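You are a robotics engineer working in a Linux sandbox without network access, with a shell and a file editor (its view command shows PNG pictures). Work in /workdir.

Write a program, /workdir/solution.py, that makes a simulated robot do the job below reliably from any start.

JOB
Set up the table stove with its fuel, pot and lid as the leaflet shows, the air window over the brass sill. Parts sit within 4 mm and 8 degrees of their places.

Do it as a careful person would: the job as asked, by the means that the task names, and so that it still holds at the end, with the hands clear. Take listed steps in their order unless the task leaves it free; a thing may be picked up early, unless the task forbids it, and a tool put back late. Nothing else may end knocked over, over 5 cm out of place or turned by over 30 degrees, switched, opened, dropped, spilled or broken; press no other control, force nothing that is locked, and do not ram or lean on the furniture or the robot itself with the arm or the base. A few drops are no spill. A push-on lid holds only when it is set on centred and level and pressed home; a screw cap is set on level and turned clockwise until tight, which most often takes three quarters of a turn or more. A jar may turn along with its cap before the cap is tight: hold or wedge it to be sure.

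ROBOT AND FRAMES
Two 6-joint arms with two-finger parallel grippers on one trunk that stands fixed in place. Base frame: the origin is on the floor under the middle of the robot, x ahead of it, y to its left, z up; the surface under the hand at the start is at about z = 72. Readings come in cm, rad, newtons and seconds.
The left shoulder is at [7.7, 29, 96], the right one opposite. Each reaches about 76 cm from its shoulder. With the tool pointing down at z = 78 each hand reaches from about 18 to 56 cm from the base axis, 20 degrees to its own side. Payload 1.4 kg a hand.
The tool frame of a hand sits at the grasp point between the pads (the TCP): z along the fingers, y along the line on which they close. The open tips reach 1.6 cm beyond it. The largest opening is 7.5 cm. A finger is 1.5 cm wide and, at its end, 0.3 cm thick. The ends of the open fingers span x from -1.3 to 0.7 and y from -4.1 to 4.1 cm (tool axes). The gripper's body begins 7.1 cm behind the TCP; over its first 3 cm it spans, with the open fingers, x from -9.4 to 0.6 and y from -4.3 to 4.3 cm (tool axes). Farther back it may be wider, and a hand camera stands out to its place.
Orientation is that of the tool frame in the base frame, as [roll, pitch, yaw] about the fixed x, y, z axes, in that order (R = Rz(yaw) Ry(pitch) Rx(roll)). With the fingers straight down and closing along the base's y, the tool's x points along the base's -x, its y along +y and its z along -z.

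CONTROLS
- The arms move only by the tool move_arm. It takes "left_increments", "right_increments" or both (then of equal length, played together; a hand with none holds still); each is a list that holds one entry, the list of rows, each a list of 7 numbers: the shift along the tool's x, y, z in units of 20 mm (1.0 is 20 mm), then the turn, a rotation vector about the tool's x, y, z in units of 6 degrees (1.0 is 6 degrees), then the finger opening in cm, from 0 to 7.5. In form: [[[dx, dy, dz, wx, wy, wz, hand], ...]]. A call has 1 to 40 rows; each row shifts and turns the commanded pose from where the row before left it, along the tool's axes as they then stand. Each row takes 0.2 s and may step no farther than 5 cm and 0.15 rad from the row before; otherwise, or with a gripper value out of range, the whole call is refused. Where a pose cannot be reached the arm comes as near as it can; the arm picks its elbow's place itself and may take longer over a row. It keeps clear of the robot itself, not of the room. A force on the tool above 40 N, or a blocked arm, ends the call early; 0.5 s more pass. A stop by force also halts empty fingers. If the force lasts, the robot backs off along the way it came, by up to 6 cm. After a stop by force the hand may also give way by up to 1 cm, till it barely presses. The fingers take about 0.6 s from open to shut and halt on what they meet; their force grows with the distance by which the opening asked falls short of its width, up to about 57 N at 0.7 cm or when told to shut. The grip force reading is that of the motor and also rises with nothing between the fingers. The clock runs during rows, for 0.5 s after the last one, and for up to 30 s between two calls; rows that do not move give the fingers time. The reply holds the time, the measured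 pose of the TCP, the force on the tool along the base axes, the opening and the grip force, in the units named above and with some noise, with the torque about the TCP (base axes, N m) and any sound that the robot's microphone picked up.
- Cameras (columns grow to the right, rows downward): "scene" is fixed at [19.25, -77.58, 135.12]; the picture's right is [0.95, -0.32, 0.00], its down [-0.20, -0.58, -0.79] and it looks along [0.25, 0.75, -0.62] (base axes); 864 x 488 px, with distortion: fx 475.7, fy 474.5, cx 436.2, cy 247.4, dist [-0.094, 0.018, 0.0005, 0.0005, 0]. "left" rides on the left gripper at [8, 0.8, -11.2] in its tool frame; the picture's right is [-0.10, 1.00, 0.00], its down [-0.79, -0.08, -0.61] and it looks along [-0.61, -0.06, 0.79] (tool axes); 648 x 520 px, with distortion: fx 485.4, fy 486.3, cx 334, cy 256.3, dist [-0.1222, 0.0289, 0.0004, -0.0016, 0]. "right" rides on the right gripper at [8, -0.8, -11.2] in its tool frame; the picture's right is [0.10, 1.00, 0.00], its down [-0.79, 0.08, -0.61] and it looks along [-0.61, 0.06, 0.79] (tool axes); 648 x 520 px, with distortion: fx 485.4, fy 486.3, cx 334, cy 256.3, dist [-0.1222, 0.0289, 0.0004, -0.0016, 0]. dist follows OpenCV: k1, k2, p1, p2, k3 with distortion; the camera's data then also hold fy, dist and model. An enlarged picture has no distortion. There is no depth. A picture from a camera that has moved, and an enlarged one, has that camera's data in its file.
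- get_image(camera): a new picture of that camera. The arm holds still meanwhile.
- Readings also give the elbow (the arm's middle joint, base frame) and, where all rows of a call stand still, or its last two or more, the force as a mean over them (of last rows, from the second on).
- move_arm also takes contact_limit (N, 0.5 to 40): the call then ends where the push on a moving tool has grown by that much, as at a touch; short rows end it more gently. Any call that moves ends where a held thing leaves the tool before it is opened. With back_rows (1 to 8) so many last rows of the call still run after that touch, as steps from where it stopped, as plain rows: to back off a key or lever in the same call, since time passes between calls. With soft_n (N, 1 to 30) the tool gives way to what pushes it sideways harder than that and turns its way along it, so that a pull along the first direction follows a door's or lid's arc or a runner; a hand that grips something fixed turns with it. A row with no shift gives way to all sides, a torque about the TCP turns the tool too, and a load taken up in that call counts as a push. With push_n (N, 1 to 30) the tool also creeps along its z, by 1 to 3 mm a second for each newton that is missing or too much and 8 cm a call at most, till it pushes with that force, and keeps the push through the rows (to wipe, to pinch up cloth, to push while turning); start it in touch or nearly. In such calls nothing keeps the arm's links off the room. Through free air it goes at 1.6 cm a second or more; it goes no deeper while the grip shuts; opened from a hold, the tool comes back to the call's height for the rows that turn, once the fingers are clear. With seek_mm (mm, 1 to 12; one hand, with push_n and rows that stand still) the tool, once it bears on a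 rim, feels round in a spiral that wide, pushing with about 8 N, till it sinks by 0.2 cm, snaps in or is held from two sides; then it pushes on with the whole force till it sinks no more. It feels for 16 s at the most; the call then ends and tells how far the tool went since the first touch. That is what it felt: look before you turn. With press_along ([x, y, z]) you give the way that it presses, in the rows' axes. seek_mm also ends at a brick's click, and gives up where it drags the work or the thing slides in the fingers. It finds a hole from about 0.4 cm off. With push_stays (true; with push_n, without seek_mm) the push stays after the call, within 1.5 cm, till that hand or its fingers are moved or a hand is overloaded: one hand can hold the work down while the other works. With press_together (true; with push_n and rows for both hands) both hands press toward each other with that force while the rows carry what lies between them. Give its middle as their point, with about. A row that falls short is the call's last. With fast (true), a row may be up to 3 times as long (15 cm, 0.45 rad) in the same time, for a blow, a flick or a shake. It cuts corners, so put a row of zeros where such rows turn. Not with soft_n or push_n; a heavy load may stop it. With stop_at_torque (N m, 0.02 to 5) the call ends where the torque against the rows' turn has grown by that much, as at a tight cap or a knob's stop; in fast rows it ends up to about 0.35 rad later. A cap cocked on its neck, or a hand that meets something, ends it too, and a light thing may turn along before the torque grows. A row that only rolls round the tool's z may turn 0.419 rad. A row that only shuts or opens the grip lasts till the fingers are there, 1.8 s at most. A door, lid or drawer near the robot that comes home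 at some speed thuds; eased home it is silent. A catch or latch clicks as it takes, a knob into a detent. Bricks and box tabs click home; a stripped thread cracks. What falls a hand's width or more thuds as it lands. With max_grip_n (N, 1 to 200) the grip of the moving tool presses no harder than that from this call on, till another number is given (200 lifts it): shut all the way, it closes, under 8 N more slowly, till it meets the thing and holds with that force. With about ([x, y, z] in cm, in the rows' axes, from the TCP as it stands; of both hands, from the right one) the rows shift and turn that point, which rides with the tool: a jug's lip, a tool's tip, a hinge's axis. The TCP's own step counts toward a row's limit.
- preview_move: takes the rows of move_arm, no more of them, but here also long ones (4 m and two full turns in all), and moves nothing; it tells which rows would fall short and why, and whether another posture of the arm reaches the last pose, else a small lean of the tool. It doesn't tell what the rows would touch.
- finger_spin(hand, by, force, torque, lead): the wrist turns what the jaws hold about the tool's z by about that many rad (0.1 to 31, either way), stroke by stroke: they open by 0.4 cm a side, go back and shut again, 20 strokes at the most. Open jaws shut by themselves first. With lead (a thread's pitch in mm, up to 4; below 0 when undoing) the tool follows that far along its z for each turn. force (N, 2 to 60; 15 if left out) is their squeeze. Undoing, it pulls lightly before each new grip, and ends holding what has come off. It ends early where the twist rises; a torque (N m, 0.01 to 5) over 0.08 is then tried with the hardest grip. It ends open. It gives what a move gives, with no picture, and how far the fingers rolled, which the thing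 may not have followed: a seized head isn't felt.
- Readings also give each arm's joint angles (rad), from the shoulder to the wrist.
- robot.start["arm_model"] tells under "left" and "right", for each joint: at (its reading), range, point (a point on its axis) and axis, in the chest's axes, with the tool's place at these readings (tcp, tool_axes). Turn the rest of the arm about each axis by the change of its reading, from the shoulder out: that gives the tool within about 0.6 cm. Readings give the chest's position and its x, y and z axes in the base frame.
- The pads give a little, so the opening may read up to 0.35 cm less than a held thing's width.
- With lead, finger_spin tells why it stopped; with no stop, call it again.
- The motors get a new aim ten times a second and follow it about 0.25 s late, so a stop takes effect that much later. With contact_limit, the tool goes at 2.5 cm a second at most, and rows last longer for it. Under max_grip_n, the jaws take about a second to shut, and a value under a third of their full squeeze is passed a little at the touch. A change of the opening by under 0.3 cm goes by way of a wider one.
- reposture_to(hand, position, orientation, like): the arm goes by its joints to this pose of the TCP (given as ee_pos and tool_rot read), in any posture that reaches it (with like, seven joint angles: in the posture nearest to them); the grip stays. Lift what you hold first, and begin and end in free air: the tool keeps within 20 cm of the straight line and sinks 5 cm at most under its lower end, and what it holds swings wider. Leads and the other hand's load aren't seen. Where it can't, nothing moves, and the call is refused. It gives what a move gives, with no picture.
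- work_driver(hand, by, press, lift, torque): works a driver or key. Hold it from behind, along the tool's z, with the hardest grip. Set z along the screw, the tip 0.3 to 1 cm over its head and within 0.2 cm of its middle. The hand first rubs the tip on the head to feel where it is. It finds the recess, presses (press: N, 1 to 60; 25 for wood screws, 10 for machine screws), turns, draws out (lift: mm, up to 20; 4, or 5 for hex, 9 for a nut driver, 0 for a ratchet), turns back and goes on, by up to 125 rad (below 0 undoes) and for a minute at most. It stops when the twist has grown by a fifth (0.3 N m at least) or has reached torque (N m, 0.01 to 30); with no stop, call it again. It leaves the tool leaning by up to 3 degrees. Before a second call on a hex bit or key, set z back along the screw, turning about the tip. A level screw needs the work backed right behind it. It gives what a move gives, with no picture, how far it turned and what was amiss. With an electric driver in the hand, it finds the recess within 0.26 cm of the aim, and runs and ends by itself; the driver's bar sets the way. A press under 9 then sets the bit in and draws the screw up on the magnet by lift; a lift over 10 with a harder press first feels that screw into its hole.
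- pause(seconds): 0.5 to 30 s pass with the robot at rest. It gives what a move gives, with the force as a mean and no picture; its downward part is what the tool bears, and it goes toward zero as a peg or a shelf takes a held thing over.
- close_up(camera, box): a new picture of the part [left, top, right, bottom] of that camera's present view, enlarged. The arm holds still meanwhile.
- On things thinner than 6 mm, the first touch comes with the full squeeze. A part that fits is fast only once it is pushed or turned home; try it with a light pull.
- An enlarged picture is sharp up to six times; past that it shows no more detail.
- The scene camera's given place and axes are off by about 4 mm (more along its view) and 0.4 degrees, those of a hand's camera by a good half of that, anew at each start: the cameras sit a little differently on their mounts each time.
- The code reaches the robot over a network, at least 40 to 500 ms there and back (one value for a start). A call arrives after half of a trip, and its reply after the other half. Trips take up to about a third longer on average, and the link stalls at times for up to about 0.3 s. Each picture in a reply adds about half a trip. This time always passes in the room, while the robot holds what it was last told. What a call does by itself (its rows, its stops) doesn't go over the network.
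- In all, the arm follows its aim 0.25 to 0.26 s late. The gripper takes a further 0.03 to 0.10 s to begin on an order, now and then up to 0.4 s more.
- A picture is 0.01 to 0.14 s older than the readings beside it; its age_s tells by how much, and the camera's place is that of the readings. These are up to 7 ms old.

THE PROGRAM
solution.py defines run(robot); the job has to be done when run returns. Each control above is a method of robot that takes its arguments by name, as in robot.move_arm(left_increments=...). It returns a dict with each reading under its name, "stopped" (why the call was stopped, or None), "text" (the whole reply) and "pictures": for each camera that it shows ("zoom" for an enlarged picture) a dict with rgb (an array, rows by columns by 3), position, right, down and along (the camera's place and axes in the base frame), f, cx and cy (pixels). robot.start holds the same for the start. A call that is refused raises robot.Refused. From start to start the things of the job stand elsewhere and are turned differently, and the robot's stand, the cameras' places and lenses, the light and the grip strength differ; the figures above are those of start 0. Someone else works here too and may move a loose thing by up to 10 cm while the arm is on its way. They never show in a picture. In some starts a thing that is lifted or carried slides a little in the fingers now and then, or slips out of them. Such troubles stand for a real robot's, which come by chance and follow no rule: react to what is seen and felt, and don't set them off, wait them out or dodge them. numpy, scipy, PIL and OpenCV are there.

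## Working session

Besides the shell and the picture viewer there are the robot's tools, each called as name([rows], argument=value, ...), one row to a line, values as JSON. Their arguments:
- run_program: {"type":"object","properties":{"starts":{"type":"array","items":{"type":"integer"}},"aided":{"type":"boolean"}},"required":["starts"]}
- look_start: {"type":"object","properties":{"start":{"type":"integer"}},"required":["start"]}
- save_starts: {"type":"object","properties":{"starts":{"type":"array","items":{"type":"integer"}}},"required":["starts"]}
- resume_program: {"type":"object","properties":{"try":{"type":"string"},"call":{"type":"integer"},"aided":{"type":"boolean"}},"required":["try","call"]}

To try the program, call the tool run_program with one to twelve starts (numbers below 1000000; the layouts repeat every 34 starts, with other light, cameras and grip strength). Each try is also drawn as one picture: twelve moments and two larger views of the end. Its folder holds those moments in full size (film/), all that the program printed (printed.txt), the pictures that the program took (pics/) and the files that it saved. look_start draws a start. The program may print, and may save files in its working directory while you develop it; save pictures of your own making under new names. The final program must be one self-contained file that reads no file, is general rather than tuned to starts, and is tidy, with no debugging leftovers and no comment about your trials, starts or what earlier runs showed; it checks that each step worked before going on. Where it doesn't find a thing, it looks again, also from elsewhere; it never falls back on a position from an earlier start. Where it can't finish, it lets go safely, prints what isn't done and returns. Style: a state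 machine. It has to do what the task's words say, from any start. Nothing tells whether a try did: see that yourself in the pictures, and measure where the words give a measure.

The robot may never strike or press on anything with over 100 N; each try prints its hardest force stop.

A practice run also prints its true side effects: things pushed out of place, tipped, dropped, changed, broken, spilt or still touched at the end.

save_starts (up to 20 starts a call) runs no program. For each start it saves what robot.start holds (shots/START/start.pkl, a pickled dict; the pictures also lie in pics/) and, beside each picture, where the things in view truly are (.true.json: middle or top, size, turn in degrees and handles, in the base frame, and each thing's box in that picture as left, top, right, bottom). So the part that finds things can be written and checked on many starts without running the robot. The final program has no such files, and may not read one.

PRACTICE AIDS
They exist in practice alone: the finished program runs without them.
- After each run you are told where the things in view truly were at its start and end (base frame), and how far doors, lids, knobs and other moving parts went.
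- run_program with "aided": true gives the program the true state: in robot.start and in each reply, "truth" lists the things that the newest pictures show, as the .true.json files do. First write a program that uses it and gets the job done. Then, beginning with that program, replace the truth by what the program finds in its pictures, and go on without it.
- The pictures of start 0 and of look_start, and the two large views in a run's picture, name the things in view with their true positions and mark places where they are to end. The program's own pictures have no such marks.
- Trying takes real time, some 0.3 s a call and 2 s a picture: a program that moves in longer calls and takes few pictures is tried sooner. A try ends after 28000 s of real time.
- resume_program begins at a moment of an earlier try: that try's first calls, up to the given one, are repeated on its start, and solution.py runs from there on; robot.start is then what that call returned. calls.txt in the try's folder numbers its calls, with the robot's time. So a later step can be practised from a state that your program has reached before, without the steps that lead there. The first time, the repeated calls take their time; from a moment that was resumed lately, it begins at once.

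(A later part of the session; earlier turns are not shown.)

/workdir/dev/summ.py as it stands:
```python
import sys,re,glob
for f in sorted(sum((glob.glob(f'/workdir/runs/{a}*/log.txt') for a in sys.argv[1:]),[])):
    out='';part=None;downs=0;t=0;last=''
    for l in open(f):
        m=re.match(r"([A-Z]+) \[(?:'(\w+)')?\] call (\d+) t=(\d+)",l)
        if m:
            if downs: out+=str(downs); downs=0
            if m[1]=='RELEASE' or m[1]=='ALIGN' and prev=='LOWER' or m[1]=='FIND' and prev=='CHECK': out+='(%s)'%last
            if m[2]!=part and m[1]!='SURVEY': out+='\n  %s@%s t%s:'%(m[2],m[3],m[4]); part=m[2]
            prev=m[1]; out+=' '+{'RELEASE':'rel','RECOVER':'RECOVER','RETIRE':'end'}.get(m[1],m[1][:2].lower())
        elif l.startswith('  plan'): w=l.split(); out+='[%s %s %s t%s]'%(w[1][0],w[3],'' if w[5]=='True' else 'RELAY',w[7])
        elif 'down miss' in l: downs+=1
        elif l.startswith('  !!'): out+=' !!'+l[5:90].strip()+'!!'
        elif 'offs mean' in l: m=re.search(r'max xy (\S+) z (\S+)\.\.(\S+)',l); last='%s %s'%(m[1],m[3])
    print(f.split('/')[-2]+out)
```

run_program(starts=[2,3,6,10,11,12,13,14,15,16,17,18], aided=true)

```text
start 2: the program ran to its end; ended at 1314 s after 468 calls; force stops 1, the hardest at 40 N; side effects: stove body is still touched; picture: runs/017_start2/film.png
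truly, at the start (base frame, cm): slate stove base middle [46.1, -10.1, 74.3], turned -93.0 degrees; round ash pan middle [27.5, -10.1, 72.9], turned -38.0 degrees; brass fire cup middle [21.9, 15.7, 73.5], turned 140.0 degrees; blue fuel tablet middle [34.2, 20.9, 73.2], turned 105.0 degrees; clay stove middle [45.8, 19.8, 76.1], turned 94.0 degrees; iron cross trivet middle [24.8, -25.3, 72.8], turned -86.0 degrees; black stew pot middle [46.9, -37.4, 74.9], turned -1.0 degrees; wooden pot lid middle [29.1, -42.6, 73.9], turned -6.0 degrees; leaflet middle [68.1, -3.4, 85.3], turned -89.0 degrees
truly, at the end (base frame, cm): slate stove base middle [46.2, -10.1, 74.3], turned -93.0 degrees; round ash pan middle [46.2, -10.1, 74.5], turned -27.0 degrees; brass fire cup middle [48.6, -10.5, 76.2], turned -173.0 degrees; blue fuel tablet middle [50.8, -14.4, 75.5], turned -3.0 degrees; clay stove middle [46.7, -9.6, 80.4], turned -92.0 degrees; iron cross trivet middle [24.8, -25.3, 72.8], turned -86.0 degrees; black stew pot middle [46.9, -37.4, 74.9], turned -1.0 degrees; wooden pot lid middle [29.1, -42.6, 73.9], turned -6.0 degrees; leaflet middle [68.1, -3.4, 85.3], turned -89.0 degrees
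Trouble in LIFT: stopped in row 8 (right hand): the held thing left the tool; the commanded pose is now the measured one
Trouble in LIFT: the stove did not come along
Trouble in LOWER: the stove is not seen in the hand
Trouble in LOWER: the stove is not seen in the hand
Trouble in CARRY: the stove is not seen in the hand
Trouble in ALIGN: stopped in row 24 (right hand): the force on the tool passed its limit at 40 N (the readings are from after the stop); the commanded pose is now the measured one
Trouble in CARRY: the stove is not seen in the hand
Trouble in CARRY: the stove is not seen in the hand
Trouble in CARRY: the stove is not seen in the hand
Trouble in CARRY: the stove is not seen in the hand
Trouble in LIFT: stopped in row 8 (right hand): the held thing left the tool; the commanded pose is now the measured one
Trouble in LOWER: stopped in row 13 (right hand): the arm was blocked; the commanded pose is now the measured one
Not done: stove, trivet, pot, lid

start 3: the program ran to its end; ended at 618 s after 272 calls; force stops 0; side effects: none; picture: runs/017_start3/film.png
truly, at the start (base frame, cm): slate stove base middle [42.0, -6.0, 74.3], turned -90.0 degrees; round ash pan middle [23.2, 8.1, 72.9], turned 49.0 degrees; brass fire cup middle [51.0, 10.2, 73.5], turned 119.0 degrees; blue fuel tablet middle [22.7, 23.0, 73.2], turned 161.0 degrees; clay stove middle [39.4, 20.8, 76.1], turned -97.0 degrees; iron cross trivet middle [24.7, -10.7, 72.8], turned 177.0 degrees; black stew pot middle [47.0, -25.0, 74.9], turned 76.0 degrees; wooden pot lid middle [26.1, -31.9, 73.9], turned -17.0 degrees; leaflet middle [70.7, -7.5, 85.3], turned -98.0 degrees
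truly, at the end (base frame, cm): slate stove base middle [42.0, -6.0, 74.3], turned -90.0 degrees; round ash pan middle [42.0, -6.0, 74.5], turned 20.0 degrees; brass fire cup middle [42.0, -6.0, 76.9], turned 104.0 degrees; blue fuel tablet middle [42.1, -5.9, 78.6], turned 162.0 degrees; clay stove middle [42.0, -6.0, 77.7], turned -90.0 degrees; iron cross trivet middle [42.1, -6.1, 81.8], turned 0.0 degrees; black stew pot middle [42.0, -6.0, 84.8], turned 77.0 degrees; wooden pot lid middle [41.9, -6.0, 88.8], turned -90.0 degrees
The stove is set up.

start 6: the program ran to its end; ended at 598 s after 272 calls; force stops 0; side effects: none; picture: runs/017_start6/film.png
truly, at the start (base frame, cm): slate stove base middle [43.7, 1.7, 74.3], turned -92.0 degrees; round ash pan middle [25.1, 19.7, 72.9], turned 178.0 degrees; brass fire cup middle [25.6, 30.8, 73.5], turned 173.0 degrees; blue fuel tablet middle [32.9, 38.8, 73.2], turned 73.0 degrees; clay stove middle [45.2, 22.5, 76.1], turned -104.0 degrees; iron cross trivet middle [25.0, 0.0, 72.8], turned -48.0 degrees; black stew pot middle [42.2, -22.2, 74.9], turned -75.0 degrees; wooden pot lid middle [24.6, -20.0, 73.9], turned 0.0 degrees; leaflet middle [66.4, -6.1, 85.3], turned -95.0 degrees
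truly, at the end (base frame, cm): slate stove base middle [43.7, 1.7, 74.3], turned -92.0 degrees; blue fuel tablet middle [43.7, 1.9, 78.6], turned 72.0 degrees; clay stove middle [43.7, 1.7, 77.7], turned -92.0 degrees; iron cross trivet middle [43.7, 1.7, 81.8], turned -2.0 degrees; black stew pot middle [43.6, 1.7, 84.8], turned -77.0 degrees; wooden pot lid middle [43.6, 1.8, 88.8], turned -92.0 degrees
The stove is set up.

start 10: the program ran to its end; ended at 590 s after 267 calls; force stops 0; side effects: none; picture: runs/017_start10/film.png
truly, at the start (base frame, cm): slate stove base middle [55.1, -9.7, 74.3], turned -89.0 degrees; round ash pan middle [36.7, 1.9, 72.9], turned 53.0 degrees; brass fire cup middle [32.6, 20.0, 73.5], turned -96.0 degrees; blue fuel tablet middle [44.9, 21.3, 73.2], turned 94.0 degrees; clay stove middle [54.2, 8.3, 76.1], turned -102.0 degrees; iron cross trivet middle [35.3, -15.4, 72.8], turned 14.0 degrees; black stew pot middle [57.6, -31.7, 74.9], turned 90.0 degrees; wooden pot lid middle [38.8, -39.3, 73.9], turned -140.0 degrees
truly, at the end (base frame, cm): slate stove base middle [55.1, -9.7, 74.3], turned -89.0 degrees; round ash pan middle [55.2, -9.7, 74.5], turned 53.0 degrees; brass fire cup middle [55.1, -9.7, 76.9], turned -110.0 degrees; blue fuel tablet middle [55.3, -9.7, 78.6], turned 81.0 degrees; clay stove middle [55.1, -9.7, 77.7], turned -89.0 degrees; iron cross trivet middle [55.0, -9.7, 81.8], turned 1.0 degrees; black stew pot middle [55.1, -9.8, 84.8], turned 90.0 degrees; wooden pot lid middle [55.3, -9.7, 88.8], turned -89.0 degrees
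The stove is set up.

start 11: the program ran to its end; ended at 563 s after 226 calls; force stops 0; side effects: none; picture: runs/017_start11/film.png
truly, at the start (base frame, cm): slate stove base middle [43.8, -9.5, 74.3], turned -88.0 degrees; round ash pan middle [28.2, 8.3, 72.9], turned -124.0 degrees; brass fire cup middle [29.2, 21.8, 73.5], turned -162.0 degrees; blue fuel tablet middle [30.1, 29.4, 73.2], turned -15.0 degrees; clay stove middle [46.3, 21.5, 76.1], turned -122.0 degrees; iron cross trivet middle [24.5, -10.8, 72.8], turned -48.0 degrees; black stew pot middle [45.0, -30.1, 74.9], turned -70.0 degrees; wooden pot lid middle [26.1, -30.7, 73.9], turned 13.0 degrees; leaflet middle [68.3, -16.8, 85.3], turned -82.0 degrees
truly, at the end (base frame, cm): slate stove base middle [43.8, -9.5, 74.3], turned -88.0 degrees; round ash pan middle [43.8, -9.5, 74.5], turned -136.0 degrees; brass fire cup middle [43.8, -9.4, 76.9], turned -173.0 degrees; blue fuel tablet middle [43.8, -9.5, 78.6], turned 3.0 degrees; clay stove middle [43.8, -9.5, 77.7], turned -88.0 degrees; iron cross trivet middle [43.7, -9.6, 81.8], turned -88.0 degrees; black stew pot middle [43.7, -9.6, 84.8], turned -65.0 degrees; wooden pot lid middle [43.7, -9.4, 88.8], turned -88.0 degrees
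The stove is set up.

start 12: the program ran to its end; ended at 526 s after 232 calls; force stops 0; side effects: none; picture: runs/017_start12/film.png
truly, at the start (base frame, cm): slate stove base middle [42.4, -5.9, 74.3], turned 179.0 degrees; round ash pan middle [23.2, 11.5, 72.9], turned -72.0 degrees; brass fire cup middle [26.2, 29.0, 73.5], turned -39.0 degrees; blue fuel tablet middle [25.2, 21.8, 73.2], turned 81.0 degrees; clay stove middle [41.7, 20.9, 76.1], turned -148.0 degrees; iron cross trivet middle [23.4, -8.8, 72.8], turned 5.0 degrees; black stew pot middle [47.3, -29.1, 74.9], turned 91.0 degrees; wooden pot lid middle [29.1, -31.5, 73.9], turned -71.0 degrees
truly, at the end (base frame, cm): slate stove base middle [42.4, -5.9, 74.3], turned 179.0 degrees; round ash pan middle [42.4, -6.0, 74.5], turned -28.0 degrees; brass fire cup middle [42.4, -5.9, 76.9], turned -25.0 degrees; blue fuel tablet middle [42.4, -5.9, 78.6], turned 66.0 degrees; clay stove middle [42.4, -6.0, 77.7], turned 179.0 degrees; iron cross trivet middle [42.4, -6.1, 81.8], turned 89.0 degrees; black stew pot middle [42.3, -6.1, 84.8], turned 90.0 degrees; wooden pot lid middle [42.2, -6.1, 88.8], turned -1.0 degrees
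The stove is set up.

start 13: the program ran to its end; ended at 640 s after 255 calls; force stops 0; side effects: none; picture: runs/017_start13/film.png
truly, at the start (base frame, cm): slate stove base middle [51.7, -26.3, 74.3], turned -88.0 degrees; round ash pan middle [32.8, -2.2, 72.9], turned -113.0 degrees; brass fire cup middle [29.3, 13.0, 73.5], turned -10.0 degrees; blue fuel tablet middle [37.4, 18.4, 73.2], turned 8.0 degrees; clay stove middle [53.7, 9.8, 76.1], turned 95.0 degrees; iron cross trivet middle [31.5, -20.2, 72.8], turned -43.0 degrees; black stew pot middle [51.9, -46.9, 74.9], turned -162.0 degrees; wooden pot lid middle [31.8, -43.7, 73.9], turned -74.0 degrees; leaflet middle [74.8, -23.4, 85.3], turned -95.0 degrees
truly, at the end (base frame, cm): slate stove base middle [51.7, -26.3, 74.3], turned -88.0 degrees; round ash pan middle [51.7, -26.3, 74.5], turned -111.0 degrees; brass fire cup middle [51.7, -26.3, 76.9], turned -39.0 degrees; blue fuel tablet middle [51.8, -26.4, 78.6], turned -5.0 degrees; clay stove middle [51.6, -26.4, 77.7], turned -88.0 degrees; iron cross trivet middle [51.6, -26.3, 81.8], turned -88.0 degrees; black stew pot middle [51.5, -26.4, 84.8], turned -160.0 degrees; wooden pot lid middle [31.8, -43.7, 73.9], turned -74.0 degrees
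Trouble in PLAN: no grip takes the lid to its place
Trouble in PLAN: no grip takes the lid to its place
Trouble in PLAN: no grip takes the lid to its place
Trouble in PLAN: no grip takes the lid to its place
Trouble in PLAN: no grip takes the lid to its place
Trouble in PLAN: no grip takes the lid to its place
Trouble in PLAN: no grip takes the lid to its place
Trouble in PLAN: no grip takes the lid to its place
Not done: lid

start 14: the program ran to its end; ended at 646 s after 273 calls; force stops 0; side effects: none; picture: runs/017_start14/film.png
truly, at the start (base frame, cm): slate stove base middle [46.4, -9.3, 74.3], turned -97.0 degrees; round ash pan middle [31.7, 16.4, 72.9], turned -100.0 degrees; brass fire cup middle [39.0, 29.5, 73.5], turned 10.0 degrees; blue fuel tablet middle [31.2, 29.0, 73.2], turned -115.0 degrees; clay stove middle [48.9, 14.7, 76.1], turned -130.0 degrees; iron cross trivet middle [28.6, -3.1, 72.8], turned 90.0 degrees; black stew pot middle [52.9, -28.3, 74.9], turned -88.0 degrees; wooden pot lid middle [30.6, -32.1, 73.9], turned 42.0 degrees
truly, at the end (base frame, cm): slate stove base middle [46.4, -9.3, 74.3], turned -97.0 degrees; round ash pan middle [46.5, -9.3, 74.5], turned -108.0 degrees; brass fire cup middle [46.4, -9.3, 76.9], turned 2.0 degrees; blue fuel tablet middle [46.4, -9.4, 78.6], turned -93.0 degrees; clay stove middle [46.4, -9.2, 77.7], turned -97.0 degrees; iron cross trivet middle [46.4, -9.2, 81.8], turned 83.0 degrees; black stew pot middle [46.4, -9.2, 84.8], turned -83.0 degrees; wooden pot lid middle [46.4, -9.3, 88.8], turned 83.0 degrees
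The stove is set up.

start 15: the program ran to its end; ended at 676 s after 272 calls; force stops 0; side effects: none; picture: runs/017_start15/film.png
truly, at the start (base frame, cm): slate stove base middle [44.3, 1.2, 74.3], turned 86.0 degrees; round ash pan middle [25.4, 26.8, 72.9], turned -25.0 degrees; brass fire cup middle [53.6, 29.9, 73.5], turned -40.0 degrees; blue fuel tablet middle [35.4, 38.8, 73.2], turned -45.0 degrees; clay stove middle [41.4, 20.3, 76.1], turned 103.0 degrees; iron cross trivet middle [24.3, 3.9, 72.8], turned 81.0 degrees; black stew pot middle [46.7, -21.0, 74.9], turned 64.0 degrees; wooden pot lid middle [25.7, -26.5, 73.9], turned -175.0 degrees; leaflet middle [71.0, 8.0, 85.3], turned -95.0 degrees
truly, at the end (base frame, cm): slate stove base middle [44.3, 1.2, 74.3], turned 86.0 degrees; brass fire cup middle [44.4, 1.2, 76.9], turned -44.0 degrees; blue fuel tablet middle [44.5, 1.2, 78.6], turned -49.0 degrees; clay stove middle [44.3, 1.2, 77.7], turned 86.0 degrees; iron cross trivet middle [44.3, 1.2, 81.8], turned -4.0 degrees; black stew pot middle [44.3, 1.1, 84.8], turned 60.0 degrees; wooden pot lid middle [44.3, 1.2, 88.8], turned 86.0 degrees
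The stove is set up.

start 16: the program ran to its end; ended at 989 s after 355 calls; force stops 0; side effects: none; picture: runs/017_start16/film.png
truly, at the start (base frame, cm): slate stove base middle [53.9, -4.4, 74.3], turned -87.0 degrees; round ash pan middle [35.3, 13.7, 72.9], turned -87.0 degrees; brass fire cup middle [38.4, 31.5, 73.5], turned -4.0 degrees; blue fuel tablet middle [44.9, 18.7, 73.2], turned 23.0 degrees; clay stove middle [56.8, 20.3, 76.1], turned 107.0 degrees; iron cross trivet middle [33.9, -8.5, 72.8], turned -47.0 degrees; black stew pot middle [58.2, -26.2, 74.9], turned -179.0 degrees; wooden pot lid middle [38.7, -30.9, 73.9], turned -136.0 degrees
truly, at the end (base frame, cm): slate stove base middle [53.9, -4.4, 74.3], turned -87.0 degrees; round ash pan middle [54.0, -4.4, 74.5], turned -84.0 degrees; brass fire cup middle [54.0, -4.4, 76.9], turned 10.0 degrees; blue fuel tablet middle [54.1, -4.4, 78.6], turned 27.0 degrees; clay stove middle [53.9, -4.5, 77.7], turned -87.0 degrees; iron cross trivet middle [53.9, -4.5, 81.8], turned -87.0 degrees; black stew pot middle [54.0, -4.4, 84.8], turned -177.0 degrees; wooden pot lid middle [53.9, -4.5, 88.8], turned -88.0 degrees
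The stove is set up.

start 17: the program ran to its end; ended at 500 s after 224 calls; force stops 0; side effects: none; picture: runs/017_start17/film.png
truly, at the start (base frame, cm): slate stove base middle [49.1, 0.1, 74.3], turned -78.0 degrees; round ash pan middle [29.4, 9.2, 72.9], turned 176.0 degrees; brass fire cup middle [32.4, 26.1, 73.5], turned 59.0 degrees; blue fuel tablet middle [36.7, 36.5, 73.2], turned 37.0 degrees; clay stove middle [45.1, 24.9, 76.1], turned -169.0 degrees; iron cross trivet middle [29.2, -7.0, 72.8], turned -91.0 degrees; black stew pot middle [52.5, -25.2, 74.9], turned 95.0 degrees; wooden pot lid middle [33.3, -26.4, 73.9], turned 134.0 degrees
truly, at the end (base frame, cm): slate stove base middle [49.1, 0.1, 74.3], turned -78.0 degrees; round ash pan middle [49.2, 0.1, 74.5], turned 173.0 degrees; blue fuel tablet middle [49.3, 0.2, 78.6], turned 35.0 degrees; clay stove middle [49.1, 0.2, 77.7], turned -78.0 degrees; iron cross trivet middle [49.1, 0.2, 81.8], turned -168.0 degrees; black stew pot middle [49.2, 0.1, 84.8], turned 92.0 degrees; wooden pot lid middle [49.2, 0.0, 88.8], turned 102.0 degrees
The stove is set up.

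start 18: the program ran to its end; ended at 695 s after 318 calls; force stops 0; side effects: none; picture: runs/017_start18/film.png
truly, at the start (base frame, cm): slate stove base middle [43.9, 1.7, 74.3], turned -97.0 degrees; round ash pan middle [31.9, 21.0, 72.9], turned 79.0 degrees; brass fire cup middle [22.2, 36.1, 73.5], turned 52.0 degrees; blue fuel tablet middle [31.8, 33.1, 73.2], turned -175.0 degrees; clay stove middle [47.5, 26.9, 76.1], turned 115.0 degrees; iron cross trivet middle [25.0, -5.0, 72.8], turned -48.0 degrees; black stew pot middle [47.0, -18.4, 74.9], turned -80.0 degrees; wooden pot lid middle [28.7, -24.6, 73.9], turned 13.0 degrees
truly, at the end (base frame, cm): slate stove base middle [43.9, 1.7, 74.3], turned -97.0 degrees; round ash pan middle [44.0, 1.7, 74.5], turned 92.0 degrees; brass fire cup middle [43.9, 1.8, 76.9], turned 80.0 degrees; blue fuel tablet middle [43.9, 1.8, 78.6], turned -167.0 degrees; clay stove middle [43.9, 1.7, 77.7], turned -97.0 degrees; iron cross trivet middle [43.9, 1.7, 81.8], turned -7.0 degrees; black stew pot middle [43.9, 1.7, 84.8], turned -71.0 degrees; wooden pot lid middle [43.9, 1.8, 88.8], turned 82.0 degrees
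Trouble in LIFT: stopped in row 9 (left hand): the held thing left the tool; the commanded pose is now the measured one
Trouble in CARRY: stopped in row 11 (left hand): the held thing left the tool; the commanded pose is now the measured one
The stove is set up.
```

```bash
cd /workdir; ls; ls dev dev/src; wc -l dev/src/*; python3 dev/summ.py 017_start2 | head -120
```

```text
dev
pics
runs
shots
solution.py
start0
dev:
ana1.py
ana2.py
ana3.py
ana4.py
analib.py
build.sh
c0.py
cam0.pkl
cam3.pkl
cam6.pkl
col.pkl
dims_new.json
ed.py
explore2.py
explore3.py
explore4.py
explore5.py
explore_body.py
f0.py
f1.py
f2.py
geo.py
geofit.py
geolib.py
k0.py
lib.py
m.png
m2.png
old
plot.py
replay.py
simple.py
src
summ.py
t_band.py
t_calls.py
t_cand.py
t_dbg.py
t_front.py
t_guard.py
t_guard2.py
t_guard3.py
t_guard4.py
t_held.py
t_kin.py
t_miss.py
t_miss2.py
t_plan.py
t_scene.py
tail.py
tail_guard.py
tail_weigh.py

dev/src:
0_head.py
a_kin.py
b_shape.py
c_view.py
d_arm.py
e_parts.py
f_belief.py
g_eyes.py
h_plan.py
i_hands.py
j_job.py
   17 dev/src/0_head.py
  171 dev/src/a_kin.py
  197 dev/src/b_shape.py
  176 dev/src/c_view.py
  172 dev/src/d_arm.py
  136 dev/src/e_parts.py
  148 dev/src/f_belief.py
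  233 dev/src/g_eyes.py
  279 dev/src/h_plan.py
   84 dev/src/i_hands.py
  316 dev/src/j_job.py
 1929 total
017_start2 su
  pan@13 t38: fi pl[r 0.32  t15] re gr1 li ca al5 lo(0.01 -0.02) rel ch(0.05 -0.04)
  cup@45 t111: fi pl[l 3.22 RELAY t10] re gr1 li ca al2 lo(0.12 -0.09) rel ch(0.12 -0.09) fi pl[r 0.17  t20] re gr1 li ca al3 lo(0.04 0.05) rel ch(0.05 0.03)
  tablet@101 t243: fi pl[r 0.72  t35] re gr1 li ca al3 lo(0.35 0.14) al4 lo(0.48 0.07) al6 lo(0.32 0.13) al3 lo(0.10 0.09) rel ch(0.10 -0.00)
  stove@164 t394: fi pl[l 0.93 RELAY t20] re gr1 li ca al2 lo(0.06 0.07) rel ch(0.06 0.07) fi pl[r 0.49  t20] re gr1 li !!Interrupted stopped in row 8 (right hand): the held thing left the tool; the commande!! RECOVER fi pl[r 0.49  t20] re gr1 li !!Setback the stove did not come along!! RECOVER ca al9 lo(1.48 3.09) al9 lo !!Setback the stove is not seen in the hand!! RECOVER ca al9 lo !!Setback the stove is not seen in the hand!! RECOVER ca !!Setback the stove is not seen in the hand!! RECOVER ca al5 lo(0.15 0.13) rel ch(0.15 0.13) fi pl[r 0.97  t40] re gr1 li ca al9 lo(2.49 4.23) al9 lo(2.44 4.23) al !!Interrupted stopped in row 24 (right hand): the force on the tool passed its limit at!!8 RECOVER ca !!Setback the stove is not seen in the hand!! RECOVER ca !!Setback the stove is not seen in the hand!! RECOVER ca !!Setback the stove is not seen in the hand!! RECOVER ca !!Setback the stove is not seen in the hand!! RECOVER ca al9 lo(2.61 0.93) rel ch(2.61 0.93) fi pl[r 2.25  t20] re gr1 li !!Interrupted stopped in row 8 (right hand): the held thing left the tool; the commande!! RECOVER fi pl[r 2.29  t20] re gr1 li ca al9 lo(2.24 4.14) al9 lo !!Interrupted stopped in row 13 (right hand): the arm was blocked; the commanded pose i!! end
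```

```bash
cd /workdir; cat dev/src/j_job.py
```

```text
# --------------------------------------------------------------------------------------
# The job, as a state machine
# --------------------------------------------------------------------------------------

MOST_PICKS, MOST_CARRIES, MOST_INSERTIONS, MOST_TROUBLES = 8, 2, 5, 12
SEARCH_SPOTS = [(42, 20), (42, -22), (55, 0), (32, 0), (55, 25), (55, -28), (30, 28), (30, -32), (45, 38), (45, -45)]


class State(Enum):
    SURVEY = auto()
    FIND = auto()
    PLAN = auto()
    REACH = auto()
    GRASP = auto()
    LIFT = auto()
    CARRY = auto()
    ALIGN = auto()
    LOWER = auto()
    RELEASE = auto()
    CHECK = auto()
    RECOVER = auto()
    RETIRE = auto()
    DONE = auto()


class Job:
    def __init__(self, robot):
        self.robot = robot
        self.arms = {side: Arm(robot, side) for side in ("left", "right")}
        self.belief = Belief(self.arms, robot.start["pictures"])
        self.eyes = Eyes(robot, self.belief)
        self.planner = Planner(self.belief)
        self.hands = Hands(self.belief, self.planner)
        self.todo, self.plan, self.shunned = list(ORDER), None, []
        self.picks = self.carries = self.insertions = self.troubles = 0
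        self.watcher = None

    def run(self):
        state = State.SURVEY
        while state is not State.DONE:
            try:
                state = getattr(self, "on_" + state.name.lower())()
            except (Setback, Interrupted, self.robot.Refused) as trouble:
                print(f"Trouble in {state.name}: {trouble}")
                self.troubles += 1
                if state is State.GRASP or state is State.REACH:
                    self.shunned.append((self.side, self.plan.grip))
                state = State.DONE if state is State.RETIRE else State.RECOVER if self.troubles < MOST_TROUBLES else State.RETIRE
        print("Not done: " + ", ".join(self.todo) if self.todo else "The stove is set up.")

    # What is in hand

    @property
    def name(self):
        return self.todo[0]

    @property
    def part(self):
        return PARTS[self.name]

    @property
    def side(self):
        return self.plan.side

    @property
    def arm(self):
        return self.arms[self.side]

    def gripping_pose(self):
        return self.belief.pose(self.name) @ self.plan.grip

    def goal(self):
        """Where the part is to go, by the latest look at its support."""
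        if not self.plan.seated:
            return self.plan.goal
        yaw, seats = yaw_of(self.plan.goal), self.planner.seats(self.name)
        if self.part.seat.yaws == ANY_YAW or not self.plan.final:
            return upright(*seats[0, :3, 3], yaw)
        return min(seats, key=lambda seat: abs(wrap(yaw_of(seat) - yaw)))

    def placing_pose(self, rise=0.0):
        return shift(Z * rise) @ self.goal() @ inverse(self.belief.links[self.name])

    def entry(self):
        """The height over its goal at which the part first meets something."""
        return self.part.seat.entry - self.part.seat.rest if self.plan.seated else 0.0

    def offsets(self, goal):
        """How far the points of the part's guiding edge lie from where they are at `goal`."""
        edge = ring(self.part.seat.guide, 0)
        actual = self.belief.pose(self.name)
        if self.part.seat.yaws == ANY_YAW or self.name == "lid":
            goal = upright(*goal[:3, 3], yaw_of(actual))
        return apply(actual, edge) - apply(goal, edge)

    def off_axis(self):
        return length(self.belief.pose(self.name)[:2, 3] - self.belief.pose("base")[:2, 3])

    def has_moved(self, start):
        step = difference(start, self.belief.pose(self.name))
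        return length(step[:3]) > 1.5 or length(step[3:]) > 15 * DEG

    def still_holds(self):
        return self.arm.width > max(self.part.hold.width - 0.6, 0.08)

    # Looking

    def search(self, wanted, witnesses=1):
        """Looks from one place after another until all the wanted things are known."""
        free = [side for side in self.arms if not self.belief.held_by(side)]
        for attempt in range(2 * len(SEARCH_SPOTS)):
            doubtful = [name for name in wanted if not self.eyes.knows(name, witnesses)]
            if not doubtful:
                break
            name = doubtful[attempt % len(doubtful)]
            if name in self.belief.links and (name not in self.eyes.missing or attempt < 2):
                spot = self.belief.pose(name)[:2, 3]
            else:
                spot = np.array(SEARCH_SPOTS[attempt % len(SEARCH_SPOTS)])
            side = "left" if spot[1] + (10, -10)[attempt % 2] > 0 else "right"
            side = side if side in free else free[0]
            self.hands.park(other_side(side))
            bearing = np.arctan2(*(spot - self.arms[side].kin.origin[:2])[::-1]) + (0, 0.8, -0.8)[attempt % 3]
            if self.hands.face(side, ring(7, TABLE + 2) + np.r_[spot, 0], 36, 55 * DEG, bearing=bearing):
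                self.eyes.look(side)
            if attempt % 5 == 1:
                self.eyes.look("scene")
        return all(self.eyes.knows(name) for name in wanted)

    def post_watcher(self, place):
        """Has the free hand's camera watch the part at this pose from the side."""
        points = apply(place, rings((self.part.shape.radius, 0), (self.part.seat.guide, -3), (0, 1)))
        side, posture = other_side(self.side), self.arm.kin.solve(place @ self.plan.grip)
        self.watcher = side if self.hands.face(side, points, 33, 38 * DEG, other_goal=posture) else "scene"

    def watch(self, focus):
        """Looks with the working hand and with the watcher, and returns what either has seen."""
        seen = self.eyes.look(self.side, focus)
        if self.watcher:
            seen |= self.eyes.look(self.watcher, focus, zoom=True)
        return seen

    def watch_seat(self):
        """Looks at the part in hand and at the stack, and tells whether the stack was seen."""
        seen = self.watch([self.name, *self.planner.stack()])
        if self.name not in seen:
            raise Setback(f"the {self.name} is not seen in the hand")
        return bool(seen & self.planner.stack())

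    # The states

    def on_survey(self):
        pictures = self.robot.start["pictures"]
        for side in self.arms:
            self.eyes.calibrate(side, pictures[side])
        for camera in (*self.arms, "scene"):
            self.eyes.study(camera, pictures[camera])
        for side, arm in self.arms.items():
            arm.tune()
            arm.travel([arm.kin.solve(PARKED[side])], 3.5)
        for camera in ("scene", *self.arms):
            self.eyes.look(camera)
        self.search(["base", *ORDER], witnesses=2)
        self.planner.note_table()
        return State.FIND

    def on_find(self):
        if not self.todo or self.picks >= MOST_PICKS:
            return State.RETIRE
        self.search([name for name in self.todo[1:] if name in self.eyes.missing])
        return State.PLAN if self.search(["base", self.name]) else State.RETIRE

    def on_plan(self):
        self.picks, self.carries, self.watcher = self.picks + 1, 0, None
        self.plan = self.planner.plan(self.name, self.shunned)
        if self.plan is None:
            raise Setback(f"no grip takes the {self.name} to its place")
        return State.REACH

    def on_reach(self):
        self.hands.park(other_side(self.side))
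        self.arm.grip(self.part.hold.width + 2 * FINGER_ROOM)
        tool, start = self.gripping_pose(), self.belief.pose(self.name)
        height = max(HIGH + TABLE - tool[2, 3] + 1.6, 6)
        backs = [-min(height, height / max(-tool[2, 2], 0.1)) * share * tool[:3, 2] * [1, 1, 0] for share in (1, 0.5, 0)]
        self.hands.go_to(self.side, [shift(back + Z * rise) @ tool for rise in (height, 6) for back in backs])
        if lean_of(tool) < 132 * DEG:
            self.post_watcher(start)
        if self.name not in self.watch([self.name]):
            self.eyes.missing.add(self.name)
            return State.FIND
        return State.FIND if self.has_moved(start) else State.GRASP

    def on_grasp(self):
        hold, start = self.part.hold, self.belief.pose(self.name)
        run_up = self.part.shape.height - hold.tip + 1.5
        self.hands.go_to(self.side, [shift(Z * run_up) @ self.gripping_pose()])
        for attempt in range(5):
            if self.name not in self.watch([self.name]) or self.has_moved(start):
                return State.RECOVER
            miss = self.belief.pose(self.side)[:3, 3] - self.gripping_pose()[:3, 3]
            if np.all(np.abs(miss) < np.array([0.25, 0.25, 0.15]) * (1 + 0.25 * attempt)):
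                break
            self.hands.come_down(self.side, self.gripping_pose(), RUN_UP if attempt else run_up)
        else:
            raise Setback(f"the fingers do not get round the {self.name}")
        self.arm.grip(0, hold.force)
        if not -0.6 < self.arm.width - hold.width < 0.35:
            raise Setback(f"the fingers closed to {self.arm.width} cm on the {self.name}")
        return State.LIFT

    def on_lift(self):
        stacked = self.belief.parents[self.name] is not None
        self.belief.hand_over(self.name, self.side, IN_HAND)
        self.arm.weight = self.part.hold.weight
        self.arm.weight_at = apply(self.belief.links[self.name], self.part.shape.middle)
        self.hands.rise(self.side, 2.0 + stacked * (self.part.seat.entry - self.part.seat.rest))
        if self.name not in self.watch([self.name]):
            raise Setback(f"the {self.name} did not come along")
        return State.CARRY

    def on_carry(self):
        self.carries, self.insertions = self.carries + 1, 0
        if self.watcher in self.arms:
            self.hands.park(self.watcher)
        top = max(self.belief.pose(name)[2, 3] + PARTS[name].shape.height for name in self.planner.stack())
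        clear = top - self.goal()[2, 3] + 2.0 if self.plan.seated else 3.0
        self.hands.go_to(self.side, [self.placing_pose(clear)])
        self.post_watcher(shift(Z * self.entry()) @ self.goal())
        if not self.watch_seat() and self.plan.seated:
            self.eyes.missing.add("base")
            raise Setback("the base is not where it was")
        if clear > self.entry() + 3.5:
            self.hands.go_to(self.side, [self.placing_pose(self.entry() + HOVER + RUN_UP)])
        return State.ALIGN

    def on_align(self):
        self.insertions += 1
        if self.insertions > MOST_INSERTIONS:
            raise Setback(f"the {self.name} does not go in")
        hover = self.entry() + HOVER
        self.hands.come_down(self.side, self.placing_pose(hover), lead_in=LEAD_IN)
        self.watch_seat()
        for attempt in range(8):
            self.hands.come_down(self.side, self.placing_pose(hover), lead_in=LEAD_IN, relax=False)
            offsets = self.offsets(shift(Z * hover) @ self.goal())
            if length(offsets[:, :2]).max() < 0.08 + 0.015 * attempt and np.abs(offsets[:, 2]).max() < 0.3:
                break
        return State.LOWER

    def on_lower(self):
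        tool, entry = self.placing_pose(), self.entry()
        height = entry + HOVER
        if entry > 1.4:
            self.hands.sink(self.side, tool, height, entry - 0.8)
            height = entry - 0.8
        if self.offsets(self.goal())[:, 2].mean() < height + 0.45:
            self.hands.sink(self.side, tool, height, -0.25)
        self.arm.relax()
        self.watch_seat()
        offsets = self.offsets(self.goal())
        seated = offsets[:, 2].max() < 0.35 and length(offsets[:, :2]).max() < 0.35
        centred = self.off_axis() < 0.2 + 0.03 * self.insertions or not self.plan.final or self.insertions > 3
        if seated and centred or not self.plan.seated:
            return State.RELEASE
        self.hands.rise(self.side, max(entry + HOVER - offsets[:, 2].min(), 0.5) + 0.5)
        return State.ALIGN

    def on_release(self):
        support = self.part.seat.support if self.plan.seated else None
        self.arm.weight = 0.0
        self.arm.relax()
        self.belief.hand_over(self.name, support, SET_DOWN)
        self.arm.grip(self.part.hold.width + 1.5)
        self.hands.rise(self.side, self.part.shape.height - self.part.hold.tip + 3.0)
        return State.CHECK

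    def on_check(self):
        seen = self.watch([self.name])
        if self.name not in seen:
            self.eyes.missing.add(self.name)
        elif self.plan.final:
            offsets, turned = self.offsets(self.goal()), wrap(yaw_of(self.belief.pose(self.name)) - yaw_of(self.goal()))
            if (length(offsets[:, :2].mean(axis=0)) < 0.3 and offsets[:, 2].max() < 0.3 and self.off_axis() < 0.36
                    and (self.part.seat.yaws == ANY_YAW or abs(turned) < 5 * DEG)):
                self.todo, self.picks, self.shunned = self.todo[1:], 0, []
        return State.FIND

    def on_recover(self):
        """Backs off. A part that is still in hand gets another try, and after that is set down on the table."""
        holding = self.plan and self.belief.held_by(self.side)
        if holding and not self.still_holds():
            self.arm.weight, holding = 0.0, False
            self.belief.attach(self.name, None, upright(*self.belief.pose(self.name)[:2, 3], TABLE, 0), ANYWHERE)
            self.eyes.missing.add(self.name)
        if self.plan and not holding:
            self.arm.grip(self.part.hold.width + 2 * FINGER_ROOM)
        if self.plan:
            self.hands.rise(self.side, 4 if holding else 7)
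        if not holding:
            return State.FIND
        if self.carries >= MOST_CARRIES or not self.search(["base"]):
            self.shunned.append((self.side, self.plan.grip))
            self.plan = self.planner.set_aside(self.name, self.side, self.carries) or self.plan
        return State.CARRY

    def on_retire(self):
        for side in self.arms:
            self.hands.park(side)
        return State.DONE


def run(robot):
    Job(robot).run()
```

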